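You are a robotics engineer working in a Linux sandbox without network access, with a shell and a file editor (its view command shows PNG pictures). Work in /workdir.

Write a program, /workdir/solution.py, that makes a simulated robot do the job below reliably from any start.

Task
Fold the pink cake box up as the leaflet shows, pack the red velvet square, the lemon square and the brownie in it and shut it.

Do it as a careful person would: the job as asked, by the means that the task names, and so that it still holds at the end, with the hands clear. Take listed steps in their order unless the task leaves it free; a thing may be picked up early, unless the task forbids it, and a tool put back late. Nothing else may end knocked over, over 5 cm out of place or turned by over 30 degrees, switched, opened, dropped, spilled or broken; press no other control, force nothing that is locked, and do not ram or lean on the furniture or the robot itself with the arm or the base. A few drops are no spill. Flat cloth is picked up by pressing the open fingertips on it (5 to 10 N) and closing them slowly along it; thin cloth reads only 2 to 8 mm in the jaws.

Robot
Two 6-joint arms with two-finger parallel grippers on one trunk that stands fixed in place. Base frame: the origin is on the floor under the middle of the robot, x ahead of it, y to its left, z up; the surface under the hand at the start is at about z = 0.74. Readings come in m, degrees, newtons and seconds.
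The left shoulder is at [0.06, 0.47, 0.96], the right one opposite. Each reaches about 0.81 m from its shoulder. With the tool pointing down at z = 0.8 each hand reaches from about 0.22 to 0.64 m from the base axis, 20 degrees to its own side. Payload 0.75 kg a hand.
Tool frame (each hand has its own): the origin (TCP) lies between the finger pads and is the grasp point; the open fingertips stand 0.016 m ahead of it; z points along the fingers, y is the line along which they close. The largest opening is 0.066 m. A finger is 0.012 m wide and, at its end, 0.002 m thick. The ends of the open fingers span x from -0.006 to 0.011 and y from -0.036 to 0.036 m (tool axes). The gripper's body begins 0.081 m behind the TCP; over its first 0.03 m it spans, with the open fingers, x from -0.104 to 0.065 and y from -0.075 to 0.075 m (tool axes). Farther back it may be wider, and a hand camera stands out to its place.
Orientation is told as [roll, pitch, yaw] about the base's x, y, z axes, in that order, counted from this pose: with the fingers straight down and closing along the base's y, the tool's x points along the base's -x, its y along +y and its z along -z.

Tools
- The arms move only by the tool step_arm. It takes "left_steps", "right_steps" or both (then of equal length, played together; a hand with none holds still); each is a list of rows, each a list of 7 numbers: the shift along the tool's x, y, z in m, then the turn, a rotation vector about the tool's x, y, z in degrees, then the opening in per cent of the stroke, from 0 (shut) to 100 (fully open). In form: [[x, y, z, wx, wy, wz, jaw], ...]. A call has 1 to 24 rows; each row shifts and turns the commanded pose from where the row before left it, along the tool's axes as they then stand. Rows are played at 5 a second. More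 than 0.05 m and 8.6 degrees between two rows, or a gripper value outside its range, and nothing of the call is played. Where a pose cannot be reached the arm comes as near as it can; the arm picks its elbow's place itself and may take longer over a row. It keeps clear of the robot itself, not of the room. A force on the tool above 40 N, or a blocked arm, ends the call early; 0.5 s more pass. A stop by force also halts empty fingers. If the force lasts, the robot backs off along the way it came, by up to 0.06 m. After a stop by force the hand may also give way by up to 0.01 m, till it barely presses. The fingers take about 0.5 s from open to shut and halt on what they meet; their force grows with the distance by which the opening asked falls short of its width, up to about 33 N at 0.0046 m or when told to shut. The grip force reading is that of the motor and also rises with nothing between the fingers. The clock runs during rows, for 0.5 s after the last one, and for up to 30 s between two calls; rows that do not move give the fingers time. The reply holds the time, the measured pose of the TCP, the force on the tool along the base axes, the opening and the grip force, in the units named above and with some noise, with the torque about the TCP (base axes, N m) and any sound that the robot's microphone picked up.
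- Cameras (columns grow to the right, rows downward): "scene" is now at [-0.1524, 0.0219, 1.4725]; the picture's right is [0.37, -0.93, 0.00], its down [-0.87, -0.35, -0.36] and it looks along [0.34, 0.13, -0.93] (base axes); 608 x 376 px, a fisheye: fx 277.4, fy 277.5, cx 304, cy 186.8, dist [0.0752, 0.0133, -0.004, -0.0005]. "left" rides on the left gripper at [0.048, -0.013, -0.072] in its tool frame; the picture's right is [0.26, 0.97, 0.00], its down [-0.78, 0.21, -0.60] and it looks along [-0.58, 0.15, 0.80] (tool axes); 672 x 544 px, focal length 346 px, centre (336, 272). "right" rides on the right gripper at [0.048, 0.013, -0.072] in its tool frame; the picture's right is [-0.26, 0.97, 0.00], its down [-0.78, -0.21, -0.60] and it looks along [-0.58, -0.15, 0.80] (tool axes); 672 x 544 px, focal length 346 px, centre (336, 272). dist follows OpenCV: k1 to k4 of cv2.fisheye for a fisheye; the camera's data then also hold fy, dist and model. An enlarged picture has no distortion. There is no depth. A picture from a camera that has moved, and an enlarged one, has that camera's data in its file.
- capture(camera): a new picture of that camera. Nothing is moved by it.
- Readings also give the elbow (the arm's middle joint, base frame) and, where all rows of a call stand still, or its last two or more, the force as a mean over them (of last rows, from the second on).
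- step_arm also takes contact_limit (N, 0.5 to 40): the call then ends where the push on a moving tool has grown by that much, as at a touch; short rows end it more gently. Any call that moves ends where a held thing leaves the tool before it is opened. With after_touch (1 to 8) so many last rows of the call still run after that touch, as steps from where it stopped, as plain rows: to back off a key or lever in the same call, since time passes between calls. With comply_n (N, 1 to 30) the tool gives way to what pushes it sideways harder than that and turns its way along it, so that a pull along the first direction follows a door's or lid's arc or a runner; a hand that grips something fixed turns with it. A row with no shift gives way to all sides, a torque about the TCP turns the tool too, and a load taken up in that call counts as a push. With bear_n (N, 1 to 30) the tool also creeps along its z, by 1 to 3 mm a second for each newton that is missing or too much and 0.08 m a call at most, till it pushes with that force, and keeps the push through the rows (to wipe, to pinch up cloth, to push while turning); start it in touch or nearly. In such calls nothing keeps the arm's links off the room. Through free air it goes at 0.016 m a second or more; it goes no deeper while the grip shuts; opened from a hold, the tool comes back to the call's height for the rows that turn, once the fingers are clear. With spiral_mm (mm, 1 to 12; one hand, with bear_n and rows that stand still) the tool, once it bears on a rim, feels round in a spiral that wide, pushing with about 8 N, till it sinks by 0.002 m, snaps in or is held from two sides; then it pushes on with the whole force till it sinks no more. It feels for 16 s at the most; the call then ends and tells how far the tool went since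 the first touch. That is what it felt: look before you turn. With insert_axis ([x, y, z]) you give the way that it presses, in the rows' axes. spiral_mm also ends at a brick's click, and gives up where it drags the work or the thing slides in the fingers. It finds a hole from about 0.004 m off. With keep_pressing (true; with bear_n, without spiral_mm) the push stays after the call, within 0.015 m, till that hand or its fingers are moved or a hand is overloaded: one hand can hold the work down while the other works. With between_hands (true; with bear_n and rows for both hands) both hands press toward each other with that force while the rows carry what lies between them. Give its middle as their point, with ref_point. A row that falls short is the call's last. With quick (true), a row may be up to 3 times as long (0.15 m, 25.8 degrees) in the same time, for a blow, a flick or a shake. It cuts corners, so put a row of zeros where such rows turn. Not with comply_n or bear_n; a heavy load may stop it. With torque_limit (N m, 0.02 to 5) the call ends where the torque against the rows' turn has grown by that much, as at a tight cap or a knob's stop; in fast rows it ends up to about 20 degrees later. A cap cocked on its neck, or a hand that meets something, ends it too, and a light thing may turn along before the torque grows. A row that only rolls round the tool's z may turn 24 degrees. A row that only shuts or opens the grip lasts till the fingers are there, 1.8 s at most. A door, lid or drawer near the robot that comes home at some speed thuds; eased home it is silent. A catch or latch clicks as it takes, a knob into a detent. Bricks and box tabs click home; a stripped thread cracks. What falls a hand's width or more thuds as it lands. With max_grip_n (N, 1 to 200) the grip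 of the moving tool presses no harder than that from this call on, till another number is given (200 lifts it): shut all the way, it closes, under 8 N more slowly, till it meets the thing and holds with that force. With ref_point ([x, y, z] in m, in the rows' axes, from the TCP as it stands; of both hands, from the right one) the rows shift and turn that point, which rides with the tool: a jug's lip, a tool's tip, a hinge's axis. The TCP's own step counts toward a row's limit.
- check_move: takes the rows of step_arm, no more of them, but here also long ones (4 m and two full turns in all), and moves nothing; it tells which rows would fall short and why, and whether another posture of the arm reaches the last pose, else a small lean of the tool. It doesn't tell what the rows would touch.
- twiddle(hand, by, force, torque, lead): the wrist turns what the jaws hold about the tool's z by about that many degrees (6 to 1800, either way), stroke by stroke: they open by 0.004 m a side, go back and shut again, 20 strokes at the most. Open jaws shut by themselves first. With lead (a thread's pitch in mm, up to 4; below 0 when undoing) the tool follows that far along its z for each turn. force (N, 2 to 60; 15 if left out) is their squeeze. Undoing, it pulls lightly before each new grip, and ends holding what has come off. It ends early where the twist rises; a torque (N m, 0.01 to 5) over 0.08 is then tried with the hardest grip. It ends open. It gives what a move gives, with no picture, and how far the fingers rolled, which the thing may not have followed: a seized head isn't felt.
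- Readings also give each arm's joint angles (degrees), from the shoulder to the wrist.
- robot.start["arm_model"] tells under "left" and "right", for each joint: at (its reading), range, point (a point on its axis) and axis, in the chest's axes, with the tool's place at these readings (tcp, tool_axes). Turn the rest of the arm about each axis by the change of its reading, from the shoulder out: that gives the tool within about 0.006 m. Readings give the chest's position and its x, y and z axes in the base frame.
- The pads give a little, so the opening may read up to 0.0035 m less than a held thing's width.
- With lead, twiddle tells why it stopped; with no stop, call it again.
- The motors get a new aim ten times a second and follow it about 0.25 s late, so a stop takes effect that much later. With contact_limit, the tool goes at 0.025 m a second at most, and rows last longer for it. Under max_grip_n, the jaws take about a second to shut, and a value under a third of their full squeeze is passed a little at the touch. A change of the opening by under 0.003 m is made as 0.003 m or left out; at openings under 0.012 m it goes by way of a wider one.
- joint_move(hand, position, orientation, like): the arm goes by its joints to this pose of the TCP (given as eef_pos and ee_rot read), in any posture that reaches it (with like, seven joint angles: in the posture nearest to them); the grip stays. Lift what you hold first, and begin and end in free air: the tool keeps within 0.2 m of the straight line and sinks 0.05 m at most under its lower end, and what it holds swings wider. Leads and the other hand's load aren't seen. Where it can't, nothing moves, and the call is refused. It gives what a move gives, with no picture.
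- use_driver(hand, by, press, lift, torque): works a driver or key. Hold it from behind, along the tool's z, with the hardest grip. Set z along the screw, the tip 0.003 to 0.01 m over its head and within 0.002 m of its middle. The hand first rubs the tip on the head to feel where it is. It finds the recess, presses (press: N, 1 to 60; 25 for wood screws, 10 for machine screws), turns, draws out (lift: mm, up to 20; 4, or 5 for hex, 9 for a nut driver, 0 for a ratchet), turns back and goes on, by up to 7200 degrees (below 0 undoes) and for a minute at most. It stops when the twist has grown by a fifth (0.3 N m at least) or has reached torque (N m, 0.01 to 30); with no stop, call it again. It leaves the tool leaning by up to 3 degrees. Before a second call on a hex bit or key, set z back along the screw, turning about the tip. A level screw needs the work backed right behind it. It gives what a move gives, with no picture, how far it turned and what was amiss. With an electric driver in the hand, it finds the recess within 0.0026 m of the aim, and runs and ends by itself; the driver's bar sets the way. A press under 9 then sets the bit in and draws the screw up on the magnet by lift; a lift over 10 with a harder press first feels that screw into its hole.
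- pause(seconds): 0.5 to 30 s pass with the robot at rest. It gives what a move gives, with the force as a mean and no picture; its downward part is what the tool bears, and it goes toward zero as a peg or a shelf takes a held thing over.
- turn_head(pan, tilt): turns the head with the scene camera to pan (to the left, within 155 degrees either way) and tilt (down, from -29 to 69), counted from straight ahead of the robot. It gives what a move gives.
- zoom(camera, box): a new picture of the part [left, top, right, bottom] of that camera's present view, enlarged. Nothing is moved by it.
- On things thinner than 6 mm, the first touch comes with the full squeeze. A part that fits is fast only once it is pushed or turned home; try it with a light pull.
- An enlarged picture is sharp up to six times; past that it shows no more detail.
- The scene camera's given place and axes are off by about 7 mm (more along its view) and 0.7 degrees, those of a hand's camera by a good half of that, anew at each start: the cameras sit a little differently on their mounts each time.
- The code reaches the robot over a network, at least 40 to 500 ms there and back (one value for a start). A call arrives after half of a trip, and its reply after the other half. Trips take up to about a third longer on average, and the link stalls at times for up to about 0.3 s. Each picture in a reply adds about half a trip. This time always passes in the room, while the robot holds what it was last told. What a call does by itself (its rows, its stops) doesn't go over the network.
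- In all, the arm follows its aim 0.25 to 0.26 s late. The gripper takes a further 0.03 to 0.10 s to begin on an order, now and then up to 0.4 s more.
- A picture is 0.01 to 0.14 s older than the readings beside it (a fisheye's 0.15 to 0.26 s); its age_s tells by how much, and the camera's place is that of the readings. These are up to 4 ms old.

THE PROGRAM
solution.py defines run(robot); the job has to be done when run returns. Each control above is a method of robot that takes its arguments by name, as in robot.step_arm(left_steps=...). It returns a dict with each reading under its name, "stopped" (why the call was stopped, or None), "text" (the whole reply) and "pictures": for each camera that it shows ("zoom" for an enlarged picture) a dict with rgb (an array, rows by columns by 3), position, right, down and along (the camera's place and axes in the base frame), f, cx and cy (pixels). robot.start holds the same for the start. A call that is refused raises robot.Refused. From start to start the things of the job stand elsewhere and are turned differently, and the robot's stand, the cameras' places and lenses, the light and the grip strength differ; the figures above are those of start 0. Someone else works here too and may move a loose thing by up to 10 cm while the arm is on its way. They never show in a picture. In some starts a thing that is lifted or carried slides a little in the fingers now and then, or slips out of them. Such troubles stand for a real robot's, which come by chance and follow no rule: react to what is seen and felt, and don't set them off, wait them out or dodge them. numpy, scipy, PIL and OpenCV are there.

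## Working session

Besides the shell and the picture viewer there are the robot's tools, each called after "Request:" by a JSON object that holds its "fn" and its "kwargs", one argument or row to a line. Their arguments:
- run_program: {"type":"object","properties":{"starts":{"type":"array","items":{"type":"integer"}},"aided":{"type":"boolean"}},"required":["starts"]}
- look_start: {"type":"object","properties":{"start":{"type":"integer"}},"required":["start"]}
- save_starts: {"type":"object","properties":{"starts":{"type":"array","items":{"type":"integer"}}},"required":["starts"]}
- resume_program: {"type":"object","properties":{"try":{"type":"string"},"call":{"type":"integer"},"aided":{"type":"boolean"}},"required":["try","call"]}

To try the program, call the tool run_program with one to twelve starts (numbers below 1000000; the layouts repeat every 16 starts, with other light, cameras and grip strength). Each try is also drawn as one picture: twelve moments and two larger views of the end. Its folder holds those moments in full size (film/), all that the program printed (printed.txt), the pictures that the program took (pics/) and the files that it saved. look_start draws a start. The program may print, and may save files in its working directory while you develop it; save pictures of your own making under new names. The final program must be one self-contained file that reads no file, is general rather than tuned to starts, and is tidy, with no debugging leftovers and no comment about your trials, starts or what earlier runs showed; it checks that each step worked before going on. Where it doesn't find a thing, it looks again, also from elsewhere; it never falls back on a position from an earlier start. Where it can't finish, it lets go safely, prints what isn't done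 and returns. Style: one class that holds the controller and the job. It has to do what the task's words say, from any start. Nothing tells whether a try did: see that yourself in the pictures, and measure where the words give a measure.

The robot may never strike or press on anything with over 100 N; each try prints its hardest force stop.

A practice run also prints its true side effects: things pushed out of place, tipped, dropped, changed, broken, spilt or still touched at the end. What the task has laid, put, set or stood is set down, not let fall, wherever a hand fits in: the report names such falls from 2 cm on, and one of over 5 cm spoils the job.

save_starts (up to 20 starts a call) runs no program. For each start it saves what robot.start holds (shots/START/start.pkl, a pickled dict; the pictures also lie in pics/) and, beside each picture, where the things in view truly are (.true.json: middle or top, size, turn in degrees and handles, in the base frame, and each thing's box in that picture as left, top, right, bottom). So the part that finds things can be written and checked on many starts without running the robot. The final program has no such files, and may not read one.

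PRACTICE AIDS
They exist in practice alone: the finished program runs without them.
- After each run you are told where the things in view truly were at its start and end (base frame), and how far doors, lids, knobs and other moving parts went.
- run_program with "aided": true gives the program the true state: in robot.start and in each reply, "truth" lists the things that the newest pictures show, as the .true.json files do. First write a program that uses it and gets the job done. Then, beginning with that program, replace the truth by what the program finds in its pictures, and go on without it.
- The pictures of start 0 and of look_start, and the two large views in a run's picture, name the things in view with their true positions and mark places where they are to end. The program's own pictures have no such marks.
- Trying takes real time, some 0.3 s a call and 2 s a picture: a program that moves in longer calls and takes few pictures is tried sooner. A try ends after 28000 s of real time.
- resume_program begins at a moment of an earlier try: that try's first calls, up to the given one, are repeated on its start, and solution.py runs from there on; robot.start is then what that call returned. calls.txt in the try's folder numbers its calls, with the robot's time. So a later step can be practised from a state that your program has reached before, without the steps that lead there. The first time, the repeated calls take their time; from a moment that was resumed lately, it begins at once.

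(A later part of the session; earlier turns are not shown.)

```bash
cd /workdir && cat src/p1_head.py src/p2_arm.py
```

```text
"""Fold a roll-end cake box from its flat blank, pack three cake squares in it and shut it.

Frames. The base frame is in metres. The box frame is in millimetres: its origin is under the
middle of the box's floor, u points toward the lid, v to the left and z up. Hand motions are
written for the left hand in the box frame and are mirrored in v for the right hand.
A hinge angle is 0 when flat and 90 when its panel stands as in the finished box.
"""
import re
from collections import namedtuple
from types import SimpleNamespace

import cv2
import numpy as np
from scipy.spatial.transform import Rotation

BOTH = ('left', 'right')
SIDE = {'left': 1, 'right': -1}
OTHER = {'left': 'right', 'right': 'left'}
U, V, UP = np.eye(3)
ZERO = np.zeros(3)

TABLE = 0.74                            # m
CARD = 2.8                              # mm, thickness of the board
WORK_PLACE = np.array([0.37, 0., 0.])   # x, y (m) and heading (rad) at which the box is folded
EAR_IN = 42                             # degrees; from there on the side wall pushes an ear home

STROKE = 66.                            # mm, widest opening of the jaws
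TIP = np.array([0.0022, 0., 0.016])     # middle of the fingertips' ends, from the TCP
POINT_DOWN = np.diag([-1., 1., -1.])    # tool axes at roll = pitch = yaw = 0
JOINTS = [0, 1, 3, 4, 5, 6]             # those of the seven readings that move
STIFFNESS = np.array([70., 200., 260., 12., 40., 10.])              # N m / rad
FRICTION = np.radians([0.14, 0.9, 0.37, 0.14, 0.2, 0.15])           # lag of each joint
SAG = np.radians([0, 2.66, 1.45, 4.5, 2.6, 0])                      # for a metre of the weight's lever
# Spread of an arm's unknowns: joint offsets, tip offset, base offset, bending under its weight.
ARM_SPREAD = np.r_[np.radians([1, 1, 1, 2, 2, 3]), [0.003] * 3, [0.001] * 3, np.radians([1, 2, 5, 5])]

# Boxes that hold the open gripper: lowest and highest corner, from the fingertips (mm, tool axes).
GRIPPER = np.array([[(-12, -44, -22), (10, 44, 0)], [(-30, -62, -97), (27, 62, -35)],
                    [(-38, -75, -123), (22, 75, -97)], [(22, -24, -115), (66, 24, -92)],
                    [(-122, -22, -162), (-40, 22, -113)]])
PLATFORM_EDGE = np.array([(.18, y, .83) for y in np.arange(-.6, .6, .01)])

# Where the hands' cameras view the flat blank from: u, v, z (mm), roll, pitch and spin (degrees).
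SURVEY = [(-30, 130, 120, -10, 10, 0), (-30, 140, 80, -15, 20, -55), (0, 130, 100, -35, 15, -30),
          (20, 120, 90, -45, 0, 0), (-30, 110, 90, -40, -10, 30), (-50, 120, 110, -20, 0, 60),
          (-60, 120, 70, -10, 10, 20), (-60, 120, 100, -30, -15, -40)]

# A waypoint: middle of the fingertips (mm), tool axes, opening (mm), force (N) and moment (N m).
Way = namedtuple('Way', 'p R jaw force moment', defaults=(0., ZERO, ZERO))
Panel = namedtuple('Panel', 'parent pivot axis shape')
Camera = namedtuple('Camera', 'p R f centre')

# A cake square: its height (mm), its top's colour as a multiple of the table's, how far the tints
# of that colour may be off, and its slot in the box (left, right or middle).
Cake = namedtuple('Cake', 'height colour spread slot')
CAKES = {'lemon square': Cake(28, (1.57, 1.3, .29), (.4, .15, .45), 1),
         'brownie': Cake(25, (.51, .31, .21), (.45, .17, .22), -1),
         'red velvet square': Cake(30, (1.6, 1.47, 1.27), (.27, .08, .07), 0)}
CAKE_HALF = 23.                         # mm, half a square's side


class Trouble(Exception):
    """A step can't go on as planned."""


def sind(a):
    return np.sin(np.radians(a))


def cosd(a):
    return np.cos(np.radians(a))


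def unit(v):
    return np.asarray(v, float) / np.linalg.norm(v)


def expm(w):
    return cv2.Rodrigues(np.asarray(w, float))[0]


def logm(R):
    return Rotation.from_matrix(R).as_rotvec()


def turn(axis, degrees):
    return expm(np.asarray(axis) * np.radians(degrees))


def nearest_rotation(M):
    u, _, vt = np.linalg.svd(M)
    return u @ vt


def from_rpy(angles):
    return Rotation.from_euler('xyz', angles, degrees=True).as_matrix() @ POINT_DOWN


def to_rpy(R):
    return Rotation.from_matrix(R @ POINT_DOWN).as_euler('xyz', degrees=True)


def frame(z, y):
    """Tool axes with the fingers along z, closing as nearly as may be along y."""
    z = unit(z)
    y = unit(y - z * np.dot(y, z))
    return np.column_stack([np.cross(y, z), y, z])


def leaning(du, dv, x=None, y=None):
    """Tool axes with the wrist leaning off the vertical by du and dv degrees, and one more axis given."""
    tilt = np.hypot(du, dv) + 1e-9
    z = -np.array([du * sind(tilt) / tilt, dv * sind(tilt) / tilt, cosd(tilt)])
    return frame(z, np.cross(z, x) if y is None else y)


def pinhole(picture):
    axes = nearest_rotation(np.column_stack([picture['right'], picture['down'], picture['along']]))
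    return Camera(np.array(picture['position']), axes, picture['f'], np.array([picture['cx'], picture['cy']]))


def rays(cam, uv):
    return np.dstack([(uv - cam.centre) / cam.f, np.ones(uv.shape[:2])]) @ cam.R.T


def project(cam, X):
    """Pixels of the points X in a pinhole camera."""
    Y = (X - cam.p) @ cam.R
    return cam.centre + cam.f * Y[..., :2] / np.maximum(Y[..., 2:], 1e-3)


def sample(image, uv):
    uv = (uv - .5).astype('f4')
    return cv2.remap(image, uv[..., 0], uv[..., 1], cv2.INTER_LINEAR, borderMode=cv2.BORDER_REPLICATE)


def blur(image, sigma):
    return cv2.GaussianBlur(np.asarray(image, 'f4'), (0, 0), sigma)


def disc(size):
    return cv2.getStructuringElement(cv2.MORPH_ELLIPSE, (size, size))


def arc(u, v, radius, angles):
    return [(u + radius * cosd(a), v + radius * sind(a)) for a in angles]


def blank_panels():
    """The panels of the flat blank, each after the one it hangs on."""
    def whole(half):
        return half + [(u, -v) for u, v in half[::-1] if v]

    panels = {
        'base': (None, (0, 0), V, whole([(-44, 108), (44, 108)])),
        'front': ('base', (-44, 0), V, whole(arc(-102, 0, 11, range(0, 91, 30)) + [(-102, 105), (-44, 105)])),
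        'back': ('base', (44, 0), -V, whole([(44, 105), (102, 105)])),
        'lid': ('back', (102, 0), -V, whole([(102, 97.2), (186.2, 97.2)])),
        'flap': ('lid', (186.2, 0), -V, whole([(186.2, 92)] + arc(216.3, 70.5, 21.5, range(90, -1, -18))))}
    ear = [(47.2, 105), (47.2, 140.5), (50.8, 144), (84.3, 144), (99.3, 119), (99.3, 105)]
    wing = [(104.6, 97.2), (105.7, 106), (109.3, 115), (122.3, 131), (141, 145), (162.8, 145), (178.8, 97.2)]
    for side, g in SIDE.items():
        for name, parent, shape in [
                ('front ear', 'front', [(-u, v) for u, v in ear[::-1]]),
                ('back ear', 'back', ear),
                ('wing', 'lid', wing),
                ('outer', 'base', [(-45.3, 108), (-45.3, 166), (45.3, 166), (45.3, 108)]),
                ('top', side + ' outer', [(-41.6, 166), (-41.6, 173), (41.6, 173), (41.6, 166)]),
                ('inner', side + ' top', [(-41.6, 173), (-38.6, 227.6), (38.6, 227.6), (41.6, 173)])]:
            panels[f'{side} {name}'] = (parent, (0, g * shape[0][1]), g * U, [(u, g * v) for u, v in shape][::g])
    return {name: Panel(parent, np.array([*pivot, CARD / 2]), axis, np.array(shape, float))
            for name, (parent, pivot, axis, shape) in panels.items()}


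PANELS = blank_panels()
HINGES = list(PANELS)[1:]


def panel_poses(angles):
    """For each panel the rotation and shift that take it from the flat blank to the box frame."""
    poses = {'base': (np.eye(3), ZERO)}
    for name in HINGES:
        panel = PANELS[name]
        R, t = poses[panel.parent]
        Q = turn(panel.axis, angles.get(name, 0))
        poses[name] = (R @ Q, t + R @ (panel.pivot - Q @ panel.pivot))
    return poses


def side_point(outer, top, inner, r, gap=0.):
    """The point on the left inner wall's lower face that lies r mm from its crease, and the wall's normal."""
    R, t = panel_poses({'left outer': outer, 'left top': top, 'left inner': inner})['left inner']
    return R @ [0, 173 + r, -gap] + t, R[:, 2]


def blank_map():
    """A map of the flat blank, two cells a millimetre, that holds each panel's number plus one."""
    cells = np.zeros((1000, 1000), 'u1')
    for k, panel in enumerate(PANELS.values()):
        cv2.fillPoly(cells, [np.int32((panel.shape[:, ::-1] * 2 + 499.5) * 16)], k + 1, shift=4)
    return cells


BLANK_MAP = blank_map()


def panel_at(P):
    cell = np.clip(P[..., :2] * 2 + 500, 0, 999).astype(int)
    return BLANK_MAP[cell[..., 0], cell[..., 1]].astype(int) - 1


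def cut_edges():
    """Points along the blank's cut edges, with their outward normals, lengths and panels."""
    rows = []
    for k, panel in enumerate(PANELS.values()):
        for a, b in zip(panel.shape, np.roll(panel.shape, -1, 0)):
            length = np.linalg.norm(b - a)
            count = int(length / 4) + 1
            normal = np.array([a[1] - b[1], b[0] - a[0]]) / length
            for j in range(count):
                p = a + (b - a) * (j + .5) / count
                if panel_at(p + normal) < 0:
                    rows.append([*p, CARD / 2, *normal, 0, length / count, k])
    rows = np.array(rows)
    return SimpleNamespace(p=rows[:, :3], normal=rows[:, 3:6], length=rows[:, 6], panel=rows[:, 7].astype(int))


CUTS = cut_edges()


def draw_card(cam, angles, shape):
    """The box at half the picture's size: 1 on its pink faces, 0 beside it and on its cut edges."""
    poses = panel_poses(angles).values()
    image = np.zeros(np.multiply(shape, 4), 'u1')
    for (R, t), panel in zip(poses, PANELS.values()):
        flat = panel.shape @ R.T[:2] + t
        uv = project(cam, np.vstack([flat, flat + CARD * R[:, 2]]))
        cv2.fillConvexPoly(image, cv2.convexHull(np.int32((uv * 2 - .5) * 16)), 255, shift=4)
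    image = cv2.resize(image, shape[::-1], interpolation=cv2.INTER_AREA).astype('f4') / 255
    R, t = map(np.array, zip(*poses))
    X = np.einsum('nij,nj->ni', R[CUTS.panel], CUTS.p) + t[CUTS.panel]
    distance = np.linalg.norm(cam.p - X, axis=1)
    ray = (cam.p - X) / distance[:, None]
    facing = np.einsum('nij,nj,ni->n', R[CUTS.panel], CUTS.normal, ray)
    area = facing * CUTS.length * CARD * (cam.f / distance / 2) ** 2
    X, ray, area = X[area > 0], ray[area > 0], area[area > 0]
    start, way = (X - t[:, None]) @ R, ray @ R
    reach = (CARD / 2 - start[..., 2]) / (way[..., 2] + 1e-9)
    hidden = ((reach > 1) & (panel_at(start + reach[..., None] * way) == np.arange(len(R))[:, None])).any(0)
    cell, part = np.divmod(np.clip(project(cam, X[~hidden]) / 2 - .5, 0, np.subtract(shape[::-1], 2)), 1)
    for corner in ((0, 0), (0, 1), (1, 0), (1, 1)):
        col, row = (cell.astype(int) + corner).T
        np.subtract.at(image, (row, col), area[~hidden] * np.abs(1 - part - corner).prod(1))
    return image


def halved(image):
    return cv2.resize(np.float32(image), (image.shape[1] // 2, image.shape[0] // 2), interpolation=cv2.INTER_AREA)


def pinkness(rgb):
    """At half size: how pink each pixel is, whatever its shade, and where no black arm is in the way."""
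    smooth = blur(rgb, .8)
    r, g, b = smooth.transpose(2, 0, 1)
    excess = (r - g * np.percentile((r / (g + 1))[g > 50], 30)) * (b > .55 * g)
    level = np.percentile(excess, 95)
    around = np.maximum(cv2.dilate(excess, disc(5)), cv2.morphologyEx(excess, cv2.MORPH_CLOSE, disc(11)))
    pink = np.clip((excess / np.maximum(around, .45 * level) - .15) / .7, 0, 1)
    black = cv2.morphologyEx(np.uint8(smooth.max(2) < .42 * np.percentile(r, 60)), cv2.MORPH_OPEN, disc(11))
    return halved(pink), 1 - halved(cv2.dilate(black, disc(13)))


def table_grid(spacing, height=0.):
    """Points of the base frame, so many mm apart and above the table, over the part that the job uses."""
    x, y = np.mgrid[160:700:spacing, -520:460:spacing]
    return np.dstack([x, y, np.full(x.shape, height)]) / 1000 + UP * TABLE


def tints(rgb):
    """Brightness and two colour ratios, on a log scale."""
    r, g, b = np.moveaxis(np.log(np.minimum(rgb, 255) + 12.), -1, 0)
    return np.stack([g, r - g, g - b], -1)


def likeness(rgb, colour, spread):
    return np.exp(-.5 * (((tints(rgb) - tints(colour)) / spread) ** 2).sum(-1)).astype('f4')


def in_picture(uv, image):
    return ((uv > 0) & (uv < image.shape[1::-1])).all(-1)


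def table_colour(cam, rgb):
    """The colour of the table before the robot: of what isn't dark there, the less red part."""
    cells = table_grid(4)
    uv = project(cam, cells)
    pixels = sample(rgb, uv)[in_picture(uv, rgb) & (np.abs(cells - (.43, -.07, 0))[..., :2] < (.19, .35)).all(-1)]
    pixels = pixels[pixels[:, 1] > .6 * np.percentile(pixels[:, 1], 75)]
    ratio = pixels[:, 0] / pixels[:, 1]
    return np.median(pixels[ratio < 1.05 * np.percentile(ratio, 25)], 0)


def cake_outline(pose, z, half=CAKE_HALF):
    """Points of the base frame round a square, z mm above the table, for one pose or many."""
    pose = np.asarray(pose)[..., None]
    points = np.outer(1j ** np.arange(4), half + 1j * np.linspace(-16, 16, 5)).ravel() / 1000
    points = pose[..., 0, :] + 1j * pose[..., 1, :] + np.exp(1j * pose[..., 2, :]) * points
    return np.stack(np.broadcast_arrays(points.real, points.imag, TABLE + z / 1000), -1)


def fit_cake(cake, cam, rgb, pose, floor):
    """The pose, near the given one, at which a cake's top and outline show clearly; else None."""
    top = floor + cake.height
    middle = sample(rgb, project(cam, cake_outline(pose * [1, 1, 0], top, 0)[None]))
    alike = likeness(rgb, np.median(middle[0], 0), cake.spread)
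    for steps in ([.003, .003, .1], [.0006, .0006, .02]):
        poses = pose + np.mgrid[-8:9, -8:9, -8:9].reshape(3, -1).T * steps
        edge = cake_outline(poses, top)
        facing = ((cake_outline(poses, top, CAKE_HALF + 1) - edge) * (cam.p - edge)).sum(-1) > 0
        scores = []
        for margin in (1.5, 3.5, 6):
            inner = project(cam, cake_outline(poses, top, CAKE_HALF - margin))
            outer = project(cam, cake_outline(poses, top - facing * cake.height, CAKE_HALF + margin))
            scores.append((sample(alike, inner) - sample(alike, outer)).mean(1))
        best = np.sum(scores, 0).argmax()
        pose = poses[best]
    if scores[-1][best] > .62 and in_picture(outer[best], rgb).all():
        return pose


def descend(model, view, x, prior, spread, steps, blurs):
    """Gauss-Newton, from coarse to fine, on the difference between model(x) and the view's pinkness."""
    for sigma in blurs:
        def residuals(x):
            return blur((model(x) - view.pink) * view.weight, sigma)[::2, ::2].ravel()

        r, h = residuals(x), steps * sigma / 1.5
        J = np.array([residuals(x + e * h) - r for e in np.eye(len(x))]).T / h
        used = np.abs(J).sum(1) > 1e-5
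        J = J[used]
        for k in range(3):
            r = (residuals(x) if k else r)[used]
            weighted = J.T * (6 / sigma / (1 + (r / .4) ** 2))
            x = x - np.linalg.solve(weighted @ J + np.diag(spread ** -2.), weighted @ r + (x - prior) / spread ** 2)
< truncated lines 345-351 >
...expm(x[3:]) @ guess.R)

    x, stay, index = np.zeros(6), np.diag(np.array(spread) ** -2.), np.arange(len(X))
    for reach in reaches:
        cam = moved(x)
        uv = project(cam, X)
        normal = (project(cam, X + along * 1e-4) - uv)[:, ::-1] * [-1, 1]
        normal /= np.linalg.norm(normal, axis=1, keepdims=True) + 1e-12
        normal *= np.sign(((project(cam, X + out * 1e-3) - uv) * normal).sum(1, keepdims=True))
        offsets = np.arange(-reach - 1, reach + 1.1, .5)
        steps = contrast(uv[:, None] + normal[:, None] * offsets[:, None])
        offsets = offsets[2:-2]
        k = np.clip((steps * np.exp(-.5 * (offsets / reach) ** 2)).argmax(1), 1, len(offsets) - 2)
        before, peak, after = (steps[index, k + j] for j in (-1, 0, 1))
        shift = offsets[k] + np.clip(.25 * (before - after) / np.minimum(before - 2 * peak + after, -1e-3), -.5, .5)
        found = (peak > 15) & ((X - cam.p) @ cam.R[:, 2] > .03)
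        J = np.column_stack([((project(moved(x + e * 1e-5), X) - uv) * normal).sum(1) / 1e-5 for e in np.eye(6)])
        dx, scale = np.zeros(6), max(reach / 5, .6)
        for _ in range(6):
            weighted = J.T * (found / (scale ** 2 + (shift - J @ dx) ** 2))
            dx = np.linalg.solve(weighted @ J + stay, weighted @ shift - stay @ x)
        x = x + dx
    return SimpleNamespace(cam=moved(x), found=found.sum(), matched=(found & (np.abs(shift - J @ dx) < 1.5)).sum(),
                           covariance=2 * np.linalg.inv(weighted @ J + stay))


def touching(p, R, toward, jaw=0., force=ZERO):
    """The waypoint that puts at p that corner of the fingertips which is foremost along `toward`."""
    corner = np.clip(8 * R.T @ unit(toward), -1, 1) * [4.9, 2.2 + jaw / 2, 0]
    return Way(np.asarray(p, float) - R @ corner, R, jaw, np.asarray(force, float))


def drawn_back(way, distance):
    """The same waypoint, unloaded and that far back along the fingers."""
    return Way(way.p - way.R[:, 2] * distance, way.R, way.jaw)


class CakeBoxJob:
    """The controller of both arms, their eyes and the job itself."""

    def __init__(self, robot):
        self.robot = robot
        self.reply = robot.start
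        self.clicked = dict.fromkeys(BOTH, False)
        self.pressed = dict.fromkeys(BOTH, 0)
        self.box = WORK_PLACE.copy()
        self.angle = dict.fromkeys(HINGES, 0.)
        self.expected = {}
        self.locked = set()
        self.cakes = {}
        self.carrying = False
        self.head = SimpleNamespace(fisheye=None, error=np.zeros(6), backdrop=None)
        self.arm = {}
        chest = np.array(robot.start['chest position'])
        for hand in BOTH:
            model = robot.start['arm_model'][hand]
            arm = self.arm[hand] = SimpleNamespace(
                q0=np.radians(model['at'])[JOINTS], limits=np.radians(model['range'])[JOINTS],
                points=np.array(model['point'])[JOINTS] + chest,
                axes=np.array([unit(model['axis'][i]) for i in JOINTS]),
                tcp=np.array(model['tcp']) + chest, tool=nearest_rotation(np.array(model['tool_axes']).T),
                errors=np.zeros(len(ARM_SPREAD)), lead={1: FRICTION, -1: -FRICTION}, camera=None, jaw=STROKE)
            self.take_over(hand)

    # ------------------------------------------------------------------ kinematics

    def nominal(self, hand, q):
        """The TCP, the tool axes and the joints' points and axes as the robot itself reckons them."""
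        arm = self.arm[hand]
        R, t = np.eye(3), ZERO
        points, axes = np.empty((2, 6, 3))
        for i in range(6):
            points[i], axes[i] = R @ arm.points[i] + t, R @ arm.axes[i]
            R = R @ expm(arm.axes[i] * (q[i] - arm.q0[i]))
            t = points[i] - R @ arm.points[i]
        return R @ arm.tcp + t, R @ arm.tool, points, axes

    def levers(self, hand, q):
        """The lever that the arm's weight has about each joint."""
        p, R, points, axes = self.nominal(hand, q)
        reach = np.array([points[4]] * 3 + [p - .09 * R[:, 2]] * 3) - points
        return axes[:, 0] * reach[:, 1] - axes[:, 1] * reach[:, 0]

    def actual(self, hand, q, errors=None):
        """Like nominal, but for the fingertips and with the arm's measured errors."""
        e = self.arm[hand].errors if errors is None else errors
        p, R, points, axes = self.nominal(hand, q + e[:6] + np.r_[0, e[12:16], 0] * self.levers(hand, q))
        return p + R @ (e[6:9] + TIP) + e[9:12], R, points, axes

    def sag(self, hand, q):
        """How far each joint hangs off its command."""
        return -SAG * self.levers(hand, q)

    def inverse(self, hand, p, R, q):
        """The joints near q that put the fingertips at p, R, and by how much they miss it."""
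        low, high = self.arm[hand].limits.T
        for _ in range(40):
            t, Q, points, axes = self.actual(hand, q)
            miss = np.r_[p - t, .2 * logm(R @ Q.T)]
            if np.linalg.norm(miss) < 3e-5:
                break
            J = np.vstack([np.cross(axes, t - points).T, .2 * axes.T])
            dq = np.linalg.solve(J.T @ J + 2e-5 * np.eye(6), J.T @ miss)
            q = np.clip(q + dq * min(1, .3 / np.abs(dq).max()), low + .04, high - .04)
        return q, np.linalg.norm(miss)

    def posture(self, hand, p, R):
        """The joints for a pose, with the forearm twisted least."""
        found = [self.inverse(hand, p, R, np.r_[np.radians([45, 10, 85, 0, 60]), roll]) for roll in (-2, 0, 2)]
        q, miss = min(found, key=lambda f: f[1] + 1e-4 * abs(f[0][3]))
        if miss > .003:
            raise Trouble('a pose is out of reach')
        return q

    def joints(self, hand):
        """The joint readings, sharpened by the finer reading of the tool's pose."""
        q = np.radians(self.reply[hand + '_joint angles'])[JOINTS]
        p, R, points, axes = self.nominal(hand, q)
        J = np.vstack([5 * np.cross(axes, p - points).T, axes.T])
        miss = np.r_[5 * (self.reply[hand + '_eef_pos'] - p), logm(from_rpy(self.reply[hand + '_ee_rot']) @ R.T)]
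        return q + np.linalg.solve(J.T @ J + np.eye(6), J.T @ miss)

    def box_frame(self, box=None):
        x, y, heading = self.box if box is None else box
        return np.array([x, y, TABLE]), expm(UP * heading)

    def to_base(self, hand, way, box=None):
        origin, axes = self.box_frame(box)
        mirror = np.diag([1., SIDE[hand], 1.])
        axes = axes @ mirror
        return Way(origin + axes @ way.p / 1000, axes @ way.R @ mirror, way.jaw,
                   axes @ way.force, axes @ way.moment * SIDE[hand])

    def to_box(self, hand, q):
        origin, axes = self.box_frame()
        mirror = np.diag([1., SIDE[hand], 1.])
        p, R = self.actual(hand, q)[:2]
        return Way(mirror @ axes.T @ (p - origin) * 1000, mirror @ axes.T @ R @ mirror, self.arm[hand].jaw)

    def aim(self, hand):
        """The waypoint at which the hand was last told to be, without its load."""
        return self.to_box(hand, self.arm[hand].q)

    def reached(self, hand):
        """The waypoint at which the hand really is."""
        return self.to_box(hand, self.joints(hand))

    def opening(self, hand):
        return self.reply[hand + '_opening'] * 1000

    # ------------------------------------------------------------------ motion

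    def take_over(self, hand):
        """Start afresh from where the arm stands."""
        arm = self.arm[hand]
        arm.q = self.joints(hand)
        arm.command = self.nominal(hand, arm.q + (arm.lead[1] + arm.lead[-1]) / 2 - self.sag(hand, arm.q))[:2]
        arm.load, arm.sense = np.zeros((2, 6))

    def anchor(self, hand):
        """Make the robot's commanded pose the very one on record here."""
        arm = self.arm[hand]
        p, R = arm.command
        self.reply = self.robot.joint_move(hand=hand, position=p.tolist(), orientation=to_rpy(R).tolist(),
                                           like=np.degrees(np.insert(arm.q, 2, 0)).tolist())

    def rows(self, hand, path):
        """Rows for step_arm that lead by the joints' sag, their friction and the wanted load."""
        arm = self.arm[hand]
        rows = []
        for q, jaw, load in path:
            arm.sense = np.where(np.abs(q - arm.q) > np.radians(.03), np.sign(q - arm.q), arm.sense)
            arm.q, arm.jaw, arm.load = q, jaw, load
            tip, _, points, axes = self.actual(hand, q)
            push = (np.cross(axes, tip - points) @ load[:3] + axes @ load[3:]) / STIFFNESS
            lead = (arm.lead[1] * (1 + arm.sense) + arm.lead[-1] * (1 - arm.sense)) / 2
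            p, R = self.nominal(hand, q + push + lead - self.sag(hand, q))[:2]
            at, C = arm.command
            shift, spin = C.T @ (p - at), logm(C.T @ R)
            share = 1 / max(1, np.linalg.norm(shift) / .0495, np.linalg.norm(spin) / .149)
            row = np.round(np.r_[shift * share, np.degrees(spin * share), np.clip(jaw / STROKE, 0, 1) * 100], 5)
            arm.command = (at + C @ row[:3], C @ expm(np.radians(row[3:6])))
            rows.append(row.tolist())
        return rows

    def play(self, paths, hold=0, **options):
        """Play joint paths together. A stop is Trouble, but after a lost grip on the card the paths go on."""
        count = max(map(len, paths.values())) + hold
        paths = {hand: path + path[-1:] * (count - len(path)) for hand, path in paths.items()}
        done = 0
        while done < count:
            rows = {hand + '_steps': self.rows(hand, path[done:done + 24]) for hand, path in paths.items()}
            self.reply = self.robot.step_arm(**rows, **options)
            if 'click' in (self.reply.get('heard') or ''):
                self.clicked.update(dict.fromkeys(paths, True))
            why = self.reply['stopped']
            row = re.search(r'row (\d+)', why or '')
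            done = min(done + (max(int(row[1]), 1) if row else 24), count)
            if why:
                for hand in BOTH:
                    self.take_over(hand)
                for hand, path in paths.items():
                    self.arm[hand].jaw = path[done - 1][1]
                for hand in BOTH:
                    self.anchor(hand)
                if self.carrying or 'left the tool' not in why:
                    raise Trouble('the arm was stopped: ' + why)

    def line(self, hand, goals, step, ang, start=None):
        """A joint path along straight lines through waypoints in the base frame."""
        arm = self.arm[hand]
        q, jaw, load = start or (arm.q, arm.jaw, arm.load)
        p, R = self.actual(hand, q)[:2]
        path = []
        for goal in goals:
            spin, end = logm(R.T @ goal.R), np.r_[goal.force, goal.moment]
            count = int(max(np.linalg.norm(goal.p - p) * 1000 / step, np.degrees(np.linalg.norm(spin)) / ang) - .01) + 1
            for k in np.arange(1, count + 1) / count:
                q, miss = self.inverse(hand, p + (goal.p - p) * k, R @ expm(spin * k), q)
                if miss > .003:
                    raise Trouble('a path is out of reach')
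                path.append((q, jaw + (goal.jaw - jaw) * k, load + (end - load) * k))
            p, R, jaw, load = goal.p, goal.R, goal.jaw, end
        return path

    @staticmethod
    def each(hands, plan):
        """Pairs of a hand and its plan; the plan is the same for all, or a function of the hand."""
        return [(hand, plan(hand) if callable(plan) else plan) for hand in BOTH if hand in hands]

    def go(self, hands, ways, step=25, ang=5, hold=0, **options):
        """Move along straight lines, by at most step mm and ang degrees a row, then hold for some rows."""
        self.play({hand: self.line(hand, [self.to_base(hand, way) for way in plan], step, ang)
                   for hand, plan in self.each(hands, ways)}, hold, **options)

    def fly(self, hands, way, height, box=None):
        """Rise to that height, cross over while the hand turns by its joints, and come down on the waypoint."""
        paths = {}
        for hand, plan in self.each(hands, way):
            arm = self.arm[hand]
            arm.lead = {1: FRICTION, -1: -FRICTION}
            goal = self.to_base(hand, plan, box)
            here, R = self.actual(hand, arm.q)[:2]
            start, end = (np.r_[p[:2], max(p[2], TABLE + height / 1000)] for p in (here, goal.p))
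            path = self.line(hand, [Way(start, R, arm.jaw)], 40, 8)
            q0, q1 = path[-1][0], self.posture(hand, end, goal.R)
            count = int(max(np.abs(q1 - q0).max() / .11, np.linalg.norm(end - start) / .035, 2)) + 1
            for k in np.arange(1, count + 1) / count:
                q = q0 + (q1 - q0) * k
                q = self.inverse(hand, start + (end - start) * k, self.actual(hand, q)[1], q)[0]
                path.append((q, goal.jaw, np.zeros(6)))
            paths[hand] = path + self.line(hand, [goal], 30, 8, path[-1])
        self.play(paths, 1)

    def settle(self, hands, within=1.2, rounds=4):
        """In free air, correct each joint's lead until the fingertips stand within so many mm of their aim."""
        for _ in range(rounds):
            paths = {}
            for hand, arm in self.each(hands, self.arm.get):
                q = self.joints(hand)
                if np.linalg.norm(self.to_box(hand, q).p - self.aim(hand).p) < within:
                    continue
                lag = arm.q - q
                off = np.abs(lag) > np.radians([.04, .04, .06, .12, .12, .3])
                for sense in (1, -1):
                    arm.lead[sense] = arm.lead[sense] + .8 * np.clip(lag, -.01, .01) * (arm.sense == sense) * off
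                arm.sense = np.where(off, np.sign(lag), arm.sense)
                paths[hand] = [(arm.q, arm.jaw, arm.load)]
            if not paths:
                return
            self.play(paths, 1)

    def set_jaws(self, hands, jaw, hold, **options):
        """Take the load off where the hands stand, and open or shut them."""
        self.go(hands, lambda hand: [self.aim(hand)._replace(jaw=jaw)], hold=hold, **options)

    def let_go(self, hands, jaw, distance):
        self.set_jaws(hands, jaw, 2)
        self.go(hands, lambda hand: [drawn_back(self.aim(hand), distance)])

    def rise(self, hands, height):
        self.go(hands, lambda hand: [self.aim(hand)._replace(p=self.aim(hand).p + UP * height)], step=10)

    def rest(self, hands=BOTH):
        """Take the hands to the sides, out of the head camera's way."""
        self.fly(hands, lambda hand: Way(np.array([-40., 370, 160]), leaning(0, 5, x=-U), self.arm[hand].jaw),
                 100, WORK_PLACE)

    def back_off(self):
        """Free the hands that are at work from whatever they hold or touch."""
        hands = [hand for hand in BOTH if abs(self.aim(hand).p[1]) < 330]
        if hands:
            self.go(hands, lambda hand: [self.aim(hand)._replace(jaw=min(self.opening(hand) + 22, STROKE))], hold=4)
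            self.go(hands, lambda hand: [drawn_back(self.aim(hand), 50)], step=10)
```

```bash
cd /workdir && cat src/p3_eyes.py src/p6_job.py
```

```text
    # ------------------------------------------------------------------ hand cameras

    def hand_view(self, hand):
        picture = self.robot.capture(camera=hand)['pictures'][hand]
        return SimpleNamespace(hand=hand, q=self.joints(hand), rgb=picture['rgb'], given=pinhole(picture))

    def hand_camera(self, view, errors=None):
        p, R = self.actual(view.hand, view.q, errors)[:2]
        offset, axes = self.arm[view.hand].camera
        return view.given._replace(p=p + R @ offset, R=R @ axes)

    def find_camera_mount(self, hand, views):
        """Place a hand's camera relative to the fingertips, by the open fingers' outlines in its pictures."""
        image = blur(np.median([view.rgb.max(2) for view in views], 0), .8)
        given = views[0].given
        guess = given._replace(p=np.array([.0483, -.0128 * SIDE[hand], -.0728]),
                               R=self.nominal(hand, views[0].q)[1].T @ given.R)
        X, along = [], []
        for g in (1, -1):
            for corner, slope in (([-.0027, g * .0333, .016], [-.351, g * .0955, -1]),
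                                  ([.0071, g * .0355, .016], [.202, g * .4385, -1])):
                X += [np.add(corner, np.multiply(slope, d)) for d in np.linspace(.002, .04, 12)]
                along += [slope] * 12
            X += [[x, g * .0333, .016] for x in np.linspace(-.001, .005, 6)]
            along += [U] * 6
        X = np.array(X)
        inside = np.column_stack([np.full(len(X), .002), np.sign(X[:, 1]) * .0345, X[:, 2] - .004])

        def contrast(uv):
            v = sample(image, uv)
            return (v[:, 4:] - v[:, :-4]) * (v[:, :-4] < 100)

        cam = fit_edges(guess, X, np.array(along), X - inside, contrast, (45, 30, 15, 8, 4, 3), [.004] * 6).cam
        self.arm[hand].camera = (cam.p - TIP, cam.R)

    def locate_camera(self, view):
        """Fit a hand camera's pose in the box frame (in metres) to the outline of the flat blank."""
        rgb = blur(view.rgb, .8)
        pink = rgb[..., 0] - rgb[..., 1]
        square = np.ones((9, 9), 'u1')
        dark = cv2.dilate(cv2.morphologyEx(np.uint8(rgb.max(2) < 75), cv2.MORPH_OPEN, square), square).astype('f4')
        clear = panel_at(CUTS.p + 6 * CUTS.normal) < 0
        X, out = (CUTS.p[clear] + UP * CARD / 2) / 1000, CUTS.normal[clear]

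        def contrast(uv):
            v = sample(pink, uv)
            seen = (uv > 3).all(2) & (uv < np.subtract(pink.shape[::-1], 3)).all(2) & (sample(dark, uv) == 0)
            return (v[:, :-4] - v[:, 4:]) * seen[:, 2:-2]

        origin, axes = self.box_frame()
        cam = self.hand_camera(view)
        guess = cam._replace(p=axes.T @ (cam.p - origin), R=axes.T @ cam.R)
        return fit_edges(guess, X, np.cross(out, UP), out, contrast, (60, 50, 40, 30, 20, 14, 8, 5, 4, 4),
                         [.02] * 3 + [.12] * 3)

    def survey(self):
        """Measure the arms' errors and the blank's pose from both hands' pictures of the flat blank."""
        views = []
        place = np.r_[np.clip(self.box[0], .34, .40), self.box[1], 0]
        for k, (u, v, z, roll, pitch, spin) in enumerate(SURVEY):
            way = Way(np.array([u, v, z], float), from_rpy([roll, pitch, 0]) @ turn(UP, spin), STROKE)
            if k == 0:
                self.fly(BOTH, way, 150, place)
            else:
                self.play({hand: self.line(hand, [self.to_base(hand, way, place)], 25, 5) for hand in BOTH}, 1)
            self.settle(BOTH)
            views += [self.hand_view(hand) for hand in BOTH]
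        for hand in BOTH:
            self.find_camera_mount(hand, [view for view in views if view.hand == hand])
        fits = [(view, self.locate_camera(view)) for view in views]
        floor = np.diag([.0005] * 3 + [.002] * 3) ** 2
        fits = [(view, fit.cam, np.linalg.cholesky(np.linalg.inv(fit.covariance + floor)).T)
                for view, fit in fits if fit.matched > max(70, .85 * fit.found)]
        if min(sum(view.hand == hand for view, _, _ in fits) for hand in BOTH) < 5:
            return False

        def residuals(x):
            errors = dict(zip(BOTH, x[3:].reshape(2, -1)))
            origin, axes = self.box_frame(x[:3])
            terms = [e / ARM_SPREAD for e in errors.values()]
            for view, seen, weight in fits:
                cam = self.hand_camera(view, errors[view.hand])
                terms.append(weight @ np.r_[axes.T @ (cam.p - origin) - seen.p, logm(axes.T @ cam.R @ seen.R.T)])
            return np.concatenate(terms)

        x = np.r_[self.box, np.zeros(2 * len(ARM_SPREAD))]
        for tolerance in (1000, 30, 6, 3, 2, 2):
            r = residuals(x)
            J = np.column_stack([(residuals(x + e * 1e-5) - r) / 1e-5 for e in np.eye(len(x))])
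            weighted = J.T / np.hypot(1, r / tolerance)
            x = x - np.linalg.solve(weighted @ J, weighted @ r)
        if np.std(residuals(x)) > 2:
            return False
        self.box = x[:3]
        for hand, errors in zip(BOTH, x[3:].reshape(2, -1)):
            self.arm[hand].errors = errors
        return True

    # ------------------------------------------------------------------ head camera

    def head_view(self, point, half_width, half_height=None):
        """An enlarged picture around a point in the base frame; its size is in pixels of the plain view."""
        eye = self.head.fisheye
        ray = pinhole(eye).R.T @ (point - eye['position'])
        K = np.array([[eye['f'], 0, eye['cx']], [0, eye['fy'], eye['cy']], [0, 0, 1]])
        centre = cv2.fisheye.distortPoints((ray[:2] / ray[2])[None, None], K, np.array(eye['dist']))[0, 0]
        half = np.array([half_width, half_height or half_width])
        box = np.r_[centre - half, centre + half].astype(int).tolist()
        picture = self.robot.zoom(camera='scene', box=box)['pictures']['zoom']
        return SimpleNamespace(rgb=picture['rgb'], given=pinhole(picture))

    def head_camera(self, view, error=None):
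        """The view's camera, shifted and turned about the work place by its measured error."""
        error = self.head.error if error is None else error
        pivot = np.array([WORK_PLACE[0] + .05, 0, TABLE])
        Q = expm(error[3:])
        return view.given._replace(p=pivot + Q @ (view.given.p - pivot) + error[:3], R=Q @ view.given.R)

    def box_view(self):
        """A picture of the box with its pinkness and how much each pixel counts."""
        origin, axes = self.box_frame()
        view = self.head_view(origin + axes @ [.04, 0, .02], 64 if len(self.locked) == 2 else 86)
        view.pink, view.weight = pinkness(view.rgb)
        edge = project(self.head_camera(view), PLATFORM_EDGE[[0, -1]] + .01 * U) / 2
        cv2.fillConvexPoly(view.weight, np.int32([*edge, *edge[::-1] + (0, 999)]), 0)
        view.glare = halved(np.clip((blur(view.rgb[..., 0], .8) - 200) / 25, 0, 1))
        if self.head.backdrop:
            earlier, masks = self.head.backdrop
            pixels = np.dstack(np.meshgrid(*(np.arange(1., n, 2) for n in view.rgb.shape[1::-1])))
            pink, bright = cv2.split(sample(masks, project(earlier, view.given.p + rays(view.given, pixels)) / 2))
            view.weight *= (1 - pink) * (1 - bright * view.glare * (1 - view.pink))
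            view.pink = np.maximum(view.pink, view.glare * (1 - bright))
        return view

    def draw_box(self, cam, box, angles, shape):
        origin, axes = self.box_frame(box)
        return draw_card(cam._replace(p=axes.T @ (cam.p - origin) * 1000, R=axes.T @ cam.R), angles, shape)

    def find_blank(self):
        """Find the flat blank anywhere on the table before the robot."""
        view = self.head_view(np.array([.42, 0, TABLE]), 150, 90)
        cells = table_grid(4)
        pink = sample(pinkness(view.rgb)[0], project(self.head_camera(view), cells) / 2)
        pink = cv2.copyMakeBorder(pink, *[63] * 4, cv2.BORDER_CONSTANT, value=0)
        offsets = np.dstack(np.mgrid[-252:253:4, -252:253:4])
        best = (0,)
        for heading in range(-88, 90, 2):
            shape = np.float32(panel_at(offsets @ turn(UP, heading)[:2, :2]) >= 0)
            template = 1.5 * shape - .5 * cv2.dilate(shape, disc(13))
            _, score, _, (col, row) = cv2.minMaxLoc(cv2.matchTemplate(pink, template, cv2.TM_CCORR) / shape.sum())
            best = max(best, (score, *cells[row, col, :2], np.radians(heading)))
        if best[0] < .7:
            return False
        self.box = np.array(best[1:])
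        return True

    def align_head_camera(self, view):
        """Correct the head camera so that it shows the flat blank where the hands' cameras found it."""
        def model(error):
            return self.draw_box(self.head_camera(view, error), self.box, {}, view.pink.shape)

        self.head.error = descend(model, view, np.zeros(6), np.zeros(6), np.array([.015] * 3 + [.012] * 3),
                                  np.array([.001, .001, .003, .01, .01, .005]), (10, 8, 4, 4, 2, 1.2, 1.2))
        beside = cv2.dilate(model(self.head.error), disc(9)) < .1
        masks = np.float32(np.dstack([view.pink > .3, halved(view.rgb[..., 0]) > 175]) & beside[..., None])
        self.head.backdrop = (view.given, cv2.dilate(masks, disc(5)))

    def track(self, view):
        """Fit the box's pose and hinge angles to a picture; tell the share of the box that doesn't match."""
        cam = self.head_camera(view)
        prior = np.r_[self.box, [self.expected.get(n, self.angle[n]) for n in HINGES]]
        spread = np.r_[.02, .02, .1, [25 if n in self.expected else 2 if n in ('back', 'lid') else 6 for n in HINGES]]
        steps = np.r_[.001, .001, .008, [1 if n in ('back', 'lid') or 'outer' in n else 2 for n in HINGES]]

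        def model(x):
            return self.draw_box(cam, x[:3], dict(zip(HINGES, x[3:])), view.pink.shape)

        def cost(x):
            wrong = np.minimum(blur((model(x) - view.pink) * view.weight, 1.5) ** 2, .3)
            return wrong.sum() + 2 * np.log1p(((x - prior) / spread) ** 2).sum()

        def scan(x, names):
            for k, name in enumerate(HINGES, 3):
                if name in names:
                    x = min([x] + [np.r_[x[:k], a, x[k + 1:]] for a in range(0, 112, 3)], key=cost)
            return x

        stiff = np.r_[1, 1, 1, [.1 if n in ('back', 'lid') else .01 for n in HINGES]]
        x = descend(model, view, prior, prior, spread * stiff, steps, (10, 6, 3))
        x = descend(model, view, scan(x, ['front', *self.expected]), prior, spread / 4, steps, (4, 2))
        x = descend(model, view, scan(x, self.expected), prior, spread, steps, (2, 1.2, 1.2))
        drawn = model(x)
        wrong = np.abs(blur((drawn - view.pink) * view.weight, 1.5)) * (cv2.dilate(drawn, disc(11)) > .5) > .5
        return x, wrong.sum() / max(drawn.sum(), 1)

    def side_view(self):
        """The middle of a hand camera's picture from beside the box."""
        self.fly('left', Way(np.array([0., 180, 177]), leaning(0, 40, y=U), STROKE), 177)
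        view = self.hand_view('left')
        self.rest('left')
        cam = self.hand_camera(view)
        zoom = 600 / cam.f
        shift = 280 - zoom * project(cam, self.box_frame()[0] + .05 * UP)
        view.cam = cam._replace(f=zoom * cam.f, centre=zoom * cam.centre + shift)
        view.pink, view.weight = pinkness(cv2.warpAffine(view.rgb, np.c_[zoom * np.eye(2), shift], (560, 560)))
        return view

    def measure_lid(self, view):
        """Fit the lid and its flap to a view from the side; from the head, a lid ajar looks shut."""
        def model(x):
            angles = {**self.angle, 'front': 90, 'back': 90, 'lid': x[3], 'flap': x[4]}
            return self.draw_box(view.cam._replace(p=view.cam.p + x[:3]), self.box, angles, view.pink.shape)

        starts = [np.r_[ZERO, lid, flap] for lid, flap in ((90, 90), (72, 100), (47, 58), (20, 58))]
        fits = [descend(model, view, x, x, np.r_[[.005] * 3, 15, 15], np.r_[[.001] * 3, 1, 2], (6, 3, 1.5))
                for x in starts]
        x = min(fits, key=lambda x: np.abs((model(x) - view.pink) * view.weight).sum())
        self.angle.update(back=90, lid=x[3], flap=x[4])

    def view_with_cakes(self):
        """Like box_view, but the cakes in the picture are noted and don't count."""
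        view = self.box_view()
        cam = self.head_camera(view)
        self.spot_cakes(cam, blur(view.rgb, 1))
        for name, pose in self.cakes.items():
            corners = np.vstack([cake_outline(pose, z, CAKE_HALF + 5) for z in (0, CAKES[name].height + CARD)])
            cv2.fillConvexPoly(view.weight, cv2.convexHull(np.int32(project(cam, corners) / 2)), 0)
        return view

    def search_box(self, view):
        """The pose, within a hand's width of the last one, at which the box as it is folded matches best."""
        cam, angles = self.head_camera(view), {**self.angle, **self.expected}
        poses = self.box + np.mgrid[-6:7, -6:7, -3:4].reshape(3, -1).T * [.02, .02, .17]
        gain = (2 * view.pink - 1) * view.weight
        return max(poses, key=lambda pose: (self.draw_box(cam, pose, angles, gain.shape) * gain).sum())

    def look(self):
        """With the hands at rest, see where the box stands and how far each hinge is folded."""
        self.rest()
        for hand in BOTH:
            if np.linalg.norm(self.reached(hand).p - self.aim(hand).p) > 10:
                self.anchor(hand)
        view = self.view_with_cakes()
        x, misfit = self.track(view)
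        if misfit > .04:
            self.box = self.search_box(view)
            x, misfit = min((x, misfit), self.track(self.view_with_cakes()), key=lambda fit: fit[1])
        if misfit > .15:
            raise Trouble('the box does not look as it should')
        self.box, self.angle = x[:3], dict(zip(HINGES, x[3:]))
        if self.expected.get('lid', 0) > 45:
            self.measure_lid(self.side_view())
        self.expected = {}

    # ------------------------------------------------------------------ the job

    def attempt(self, action, *arguments):
        """Do one action, get free if it goes wrong, and look at the result."""
        try:
            action(*arguments)
        except (Trouble, self.robot.Refused) as trouble:
            print(f'{action.__name__}: {trouble}')
            self.back_off()
        self.look()

    def make_room(self):
        """Set aside the cakes that lie where the walls are to be folded."""
        for _ in range(8):
            self.find_cakes()
            name = self.cake_in_the_way()
            if not name:
                return
            self.attempt(self.park_cake, name)
        raise Trouble('the cakes are in the way of the folding')

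    def ensure(self, goal, next_action, tries):
        """Do what next_action() names, until it names nothing more."""
        for _ in range(tries):
            if len(self.locked) < 2:
                self.make_room()
            action = next_action()
            if not action:
                return
            self.attempt(*action)
        if next_action():
            raise Trouble(goal)

    def strayed(self, distance, degrees):
        gap = self.box - WORK_PLACE
        return np.hypot(*gap[:2]) * 1000 > distance or abs(np.degrees(gap[2])) > degrees

    def get_bearings(self):
        for hand in BOTH:
            self.anchor(hand)
        self.rest()
        self.reply = self.robot.turn_head(pan=0, tilt=50)
        self.head.fisheye = self.robot.capture(camera='scene')['pictures']['scene']
        for _ in range(3):
            if not self.find_blank():
                continue
            surveyed = self.survey()
            self.rest()
            if surveyed:
                view = self.box_view()
                self.align_head_camera(view)
                if self.track(view)[1] < .02:
                    return
            self.head.error, self.head.backdrop = np.zeros(6), None
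        raise Trouble('the flat box was not found')

    def next_for_front(self):
        if self.angle['front'] < 55:
            if self.strayed(15, 5):
                return self.slide_blank,
            return (self.prise_front,) if self.angle['front'] < 15 else (self.squeeze_front,)

    def next_for_back(self):
        if self.angle['back'] < 60:
            if self.angle['back'] < 20 and self.strayed(13, 4):
                return self.slide_blank,
            return (self.prise_wing,) if self.angle['right wing'] < 11 else (self.roll_back,)

    def next_for_ears(self):
        for hand in BOTH:
            if min(self.angle[hand + ' front ear'], self.angle[hand + ' back ear']) < EAR_IN:
                return (self.slide_blank,) if self.strayed(20, 6) else (self.fold_ears, hand)

    def next_for_sides(self):
        for hand in ('right', 'left'):
            if self.angle[hand + ' outer'] > 80 and (self.clicked[hand] or self.pressed[hand] > 1):
                self.locked.add(hand)
            else:
                self.locked.discard(hand)
                if self.angle[hand + ' outer'] > 80:
                    return self.seat_tab, hand
                if not self.locked and self.strayed(20, 6):
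                    return self.slide_blank,
                if self.angle[hand + ' outer'] > 18:
                    return self.roll_side, hand
                return (self.prise_side, hand) if self.side_edge(hand)[2] < 6 else (self.lift_side, hand)

    def next_for_lid_parts(self):
        if self.strayed(12, 4):
            return self.shift_box,
        if self.angle['front'] < 85:
            return self.stand_front,
        if self.angle['flap'] < 45:
            return self.fold_flap,
        if min(self.angle['left wing'], self.angle['right wing']) < 40:
            return self.fold_wings,

    def next_for_packing(self):
        self.find_cakes()
        for name, cake in CAKES.items():
            u, v, _ = self.in_box(self.cakes[name])
            if abs(u - 4) > 12 or abs(v - 54 * cake.slot) > 16:
                if not cake.slot and np.ptp(self.outer_cakes()) < 112:
                    return self.spread_cakes,
                return self.pack_cake, name

    def next_for_shutting(self):
        if self.angle['lid'] > 60:
            return None
        if self.strayed(12, 4) and self.angle['back'] < 80:
            return self.shift_box,
        if min(self.angle['left wing'], self.angle['right wing']) < 88:
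            return self.tuck_wings,
        return self.shut_lid,

    def raise_front(self):
        self.ensure('the front wall is not up', self.next_for_front, 12)

    def raise_back(self):
        self.ensure('the back wall is not up', self.next_for_back, 12)

    def turn_ears_in(self):
        self.ensure('the ears are not folded in', self.next_for_ears, 7)

    def lock_sides(self):
        self.ensure('the side walls are not locked', self.next_for_sides, 18)

    def fold_lid_parts(self):
        self.ensure('the tuck flap and the wings are not folded', self.next_for_lid_parts, 10)

    def pack_cakes(self):
        self.ensure('the cakes are not packed', self.next_for_packing, 12)

    def shut(self):
        for _ in range(3):
            self.ensure('the lid is not shut', self.next_for_shutting, 6)
            self.attempt(self.press_lid)
            if self.angle['lid'] > 82:
                return
        raise Trouble('the lid does not stay shut')

    def steps(self):
        return [self.get_bearings, self.raise_front, self.raise_back, self.turn_ears_in, self.lock_sides,
                self.fold_lid_parts, self.pack_cakes, self.shut]

    def run(self):
        try:
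            for step in self.steps():
                step()
        except (Trouble, self.robot.Refused) as trouble:
            print('Not done:', trouble)


def run(robot):
    CakeBoxJob(robot).run()
```

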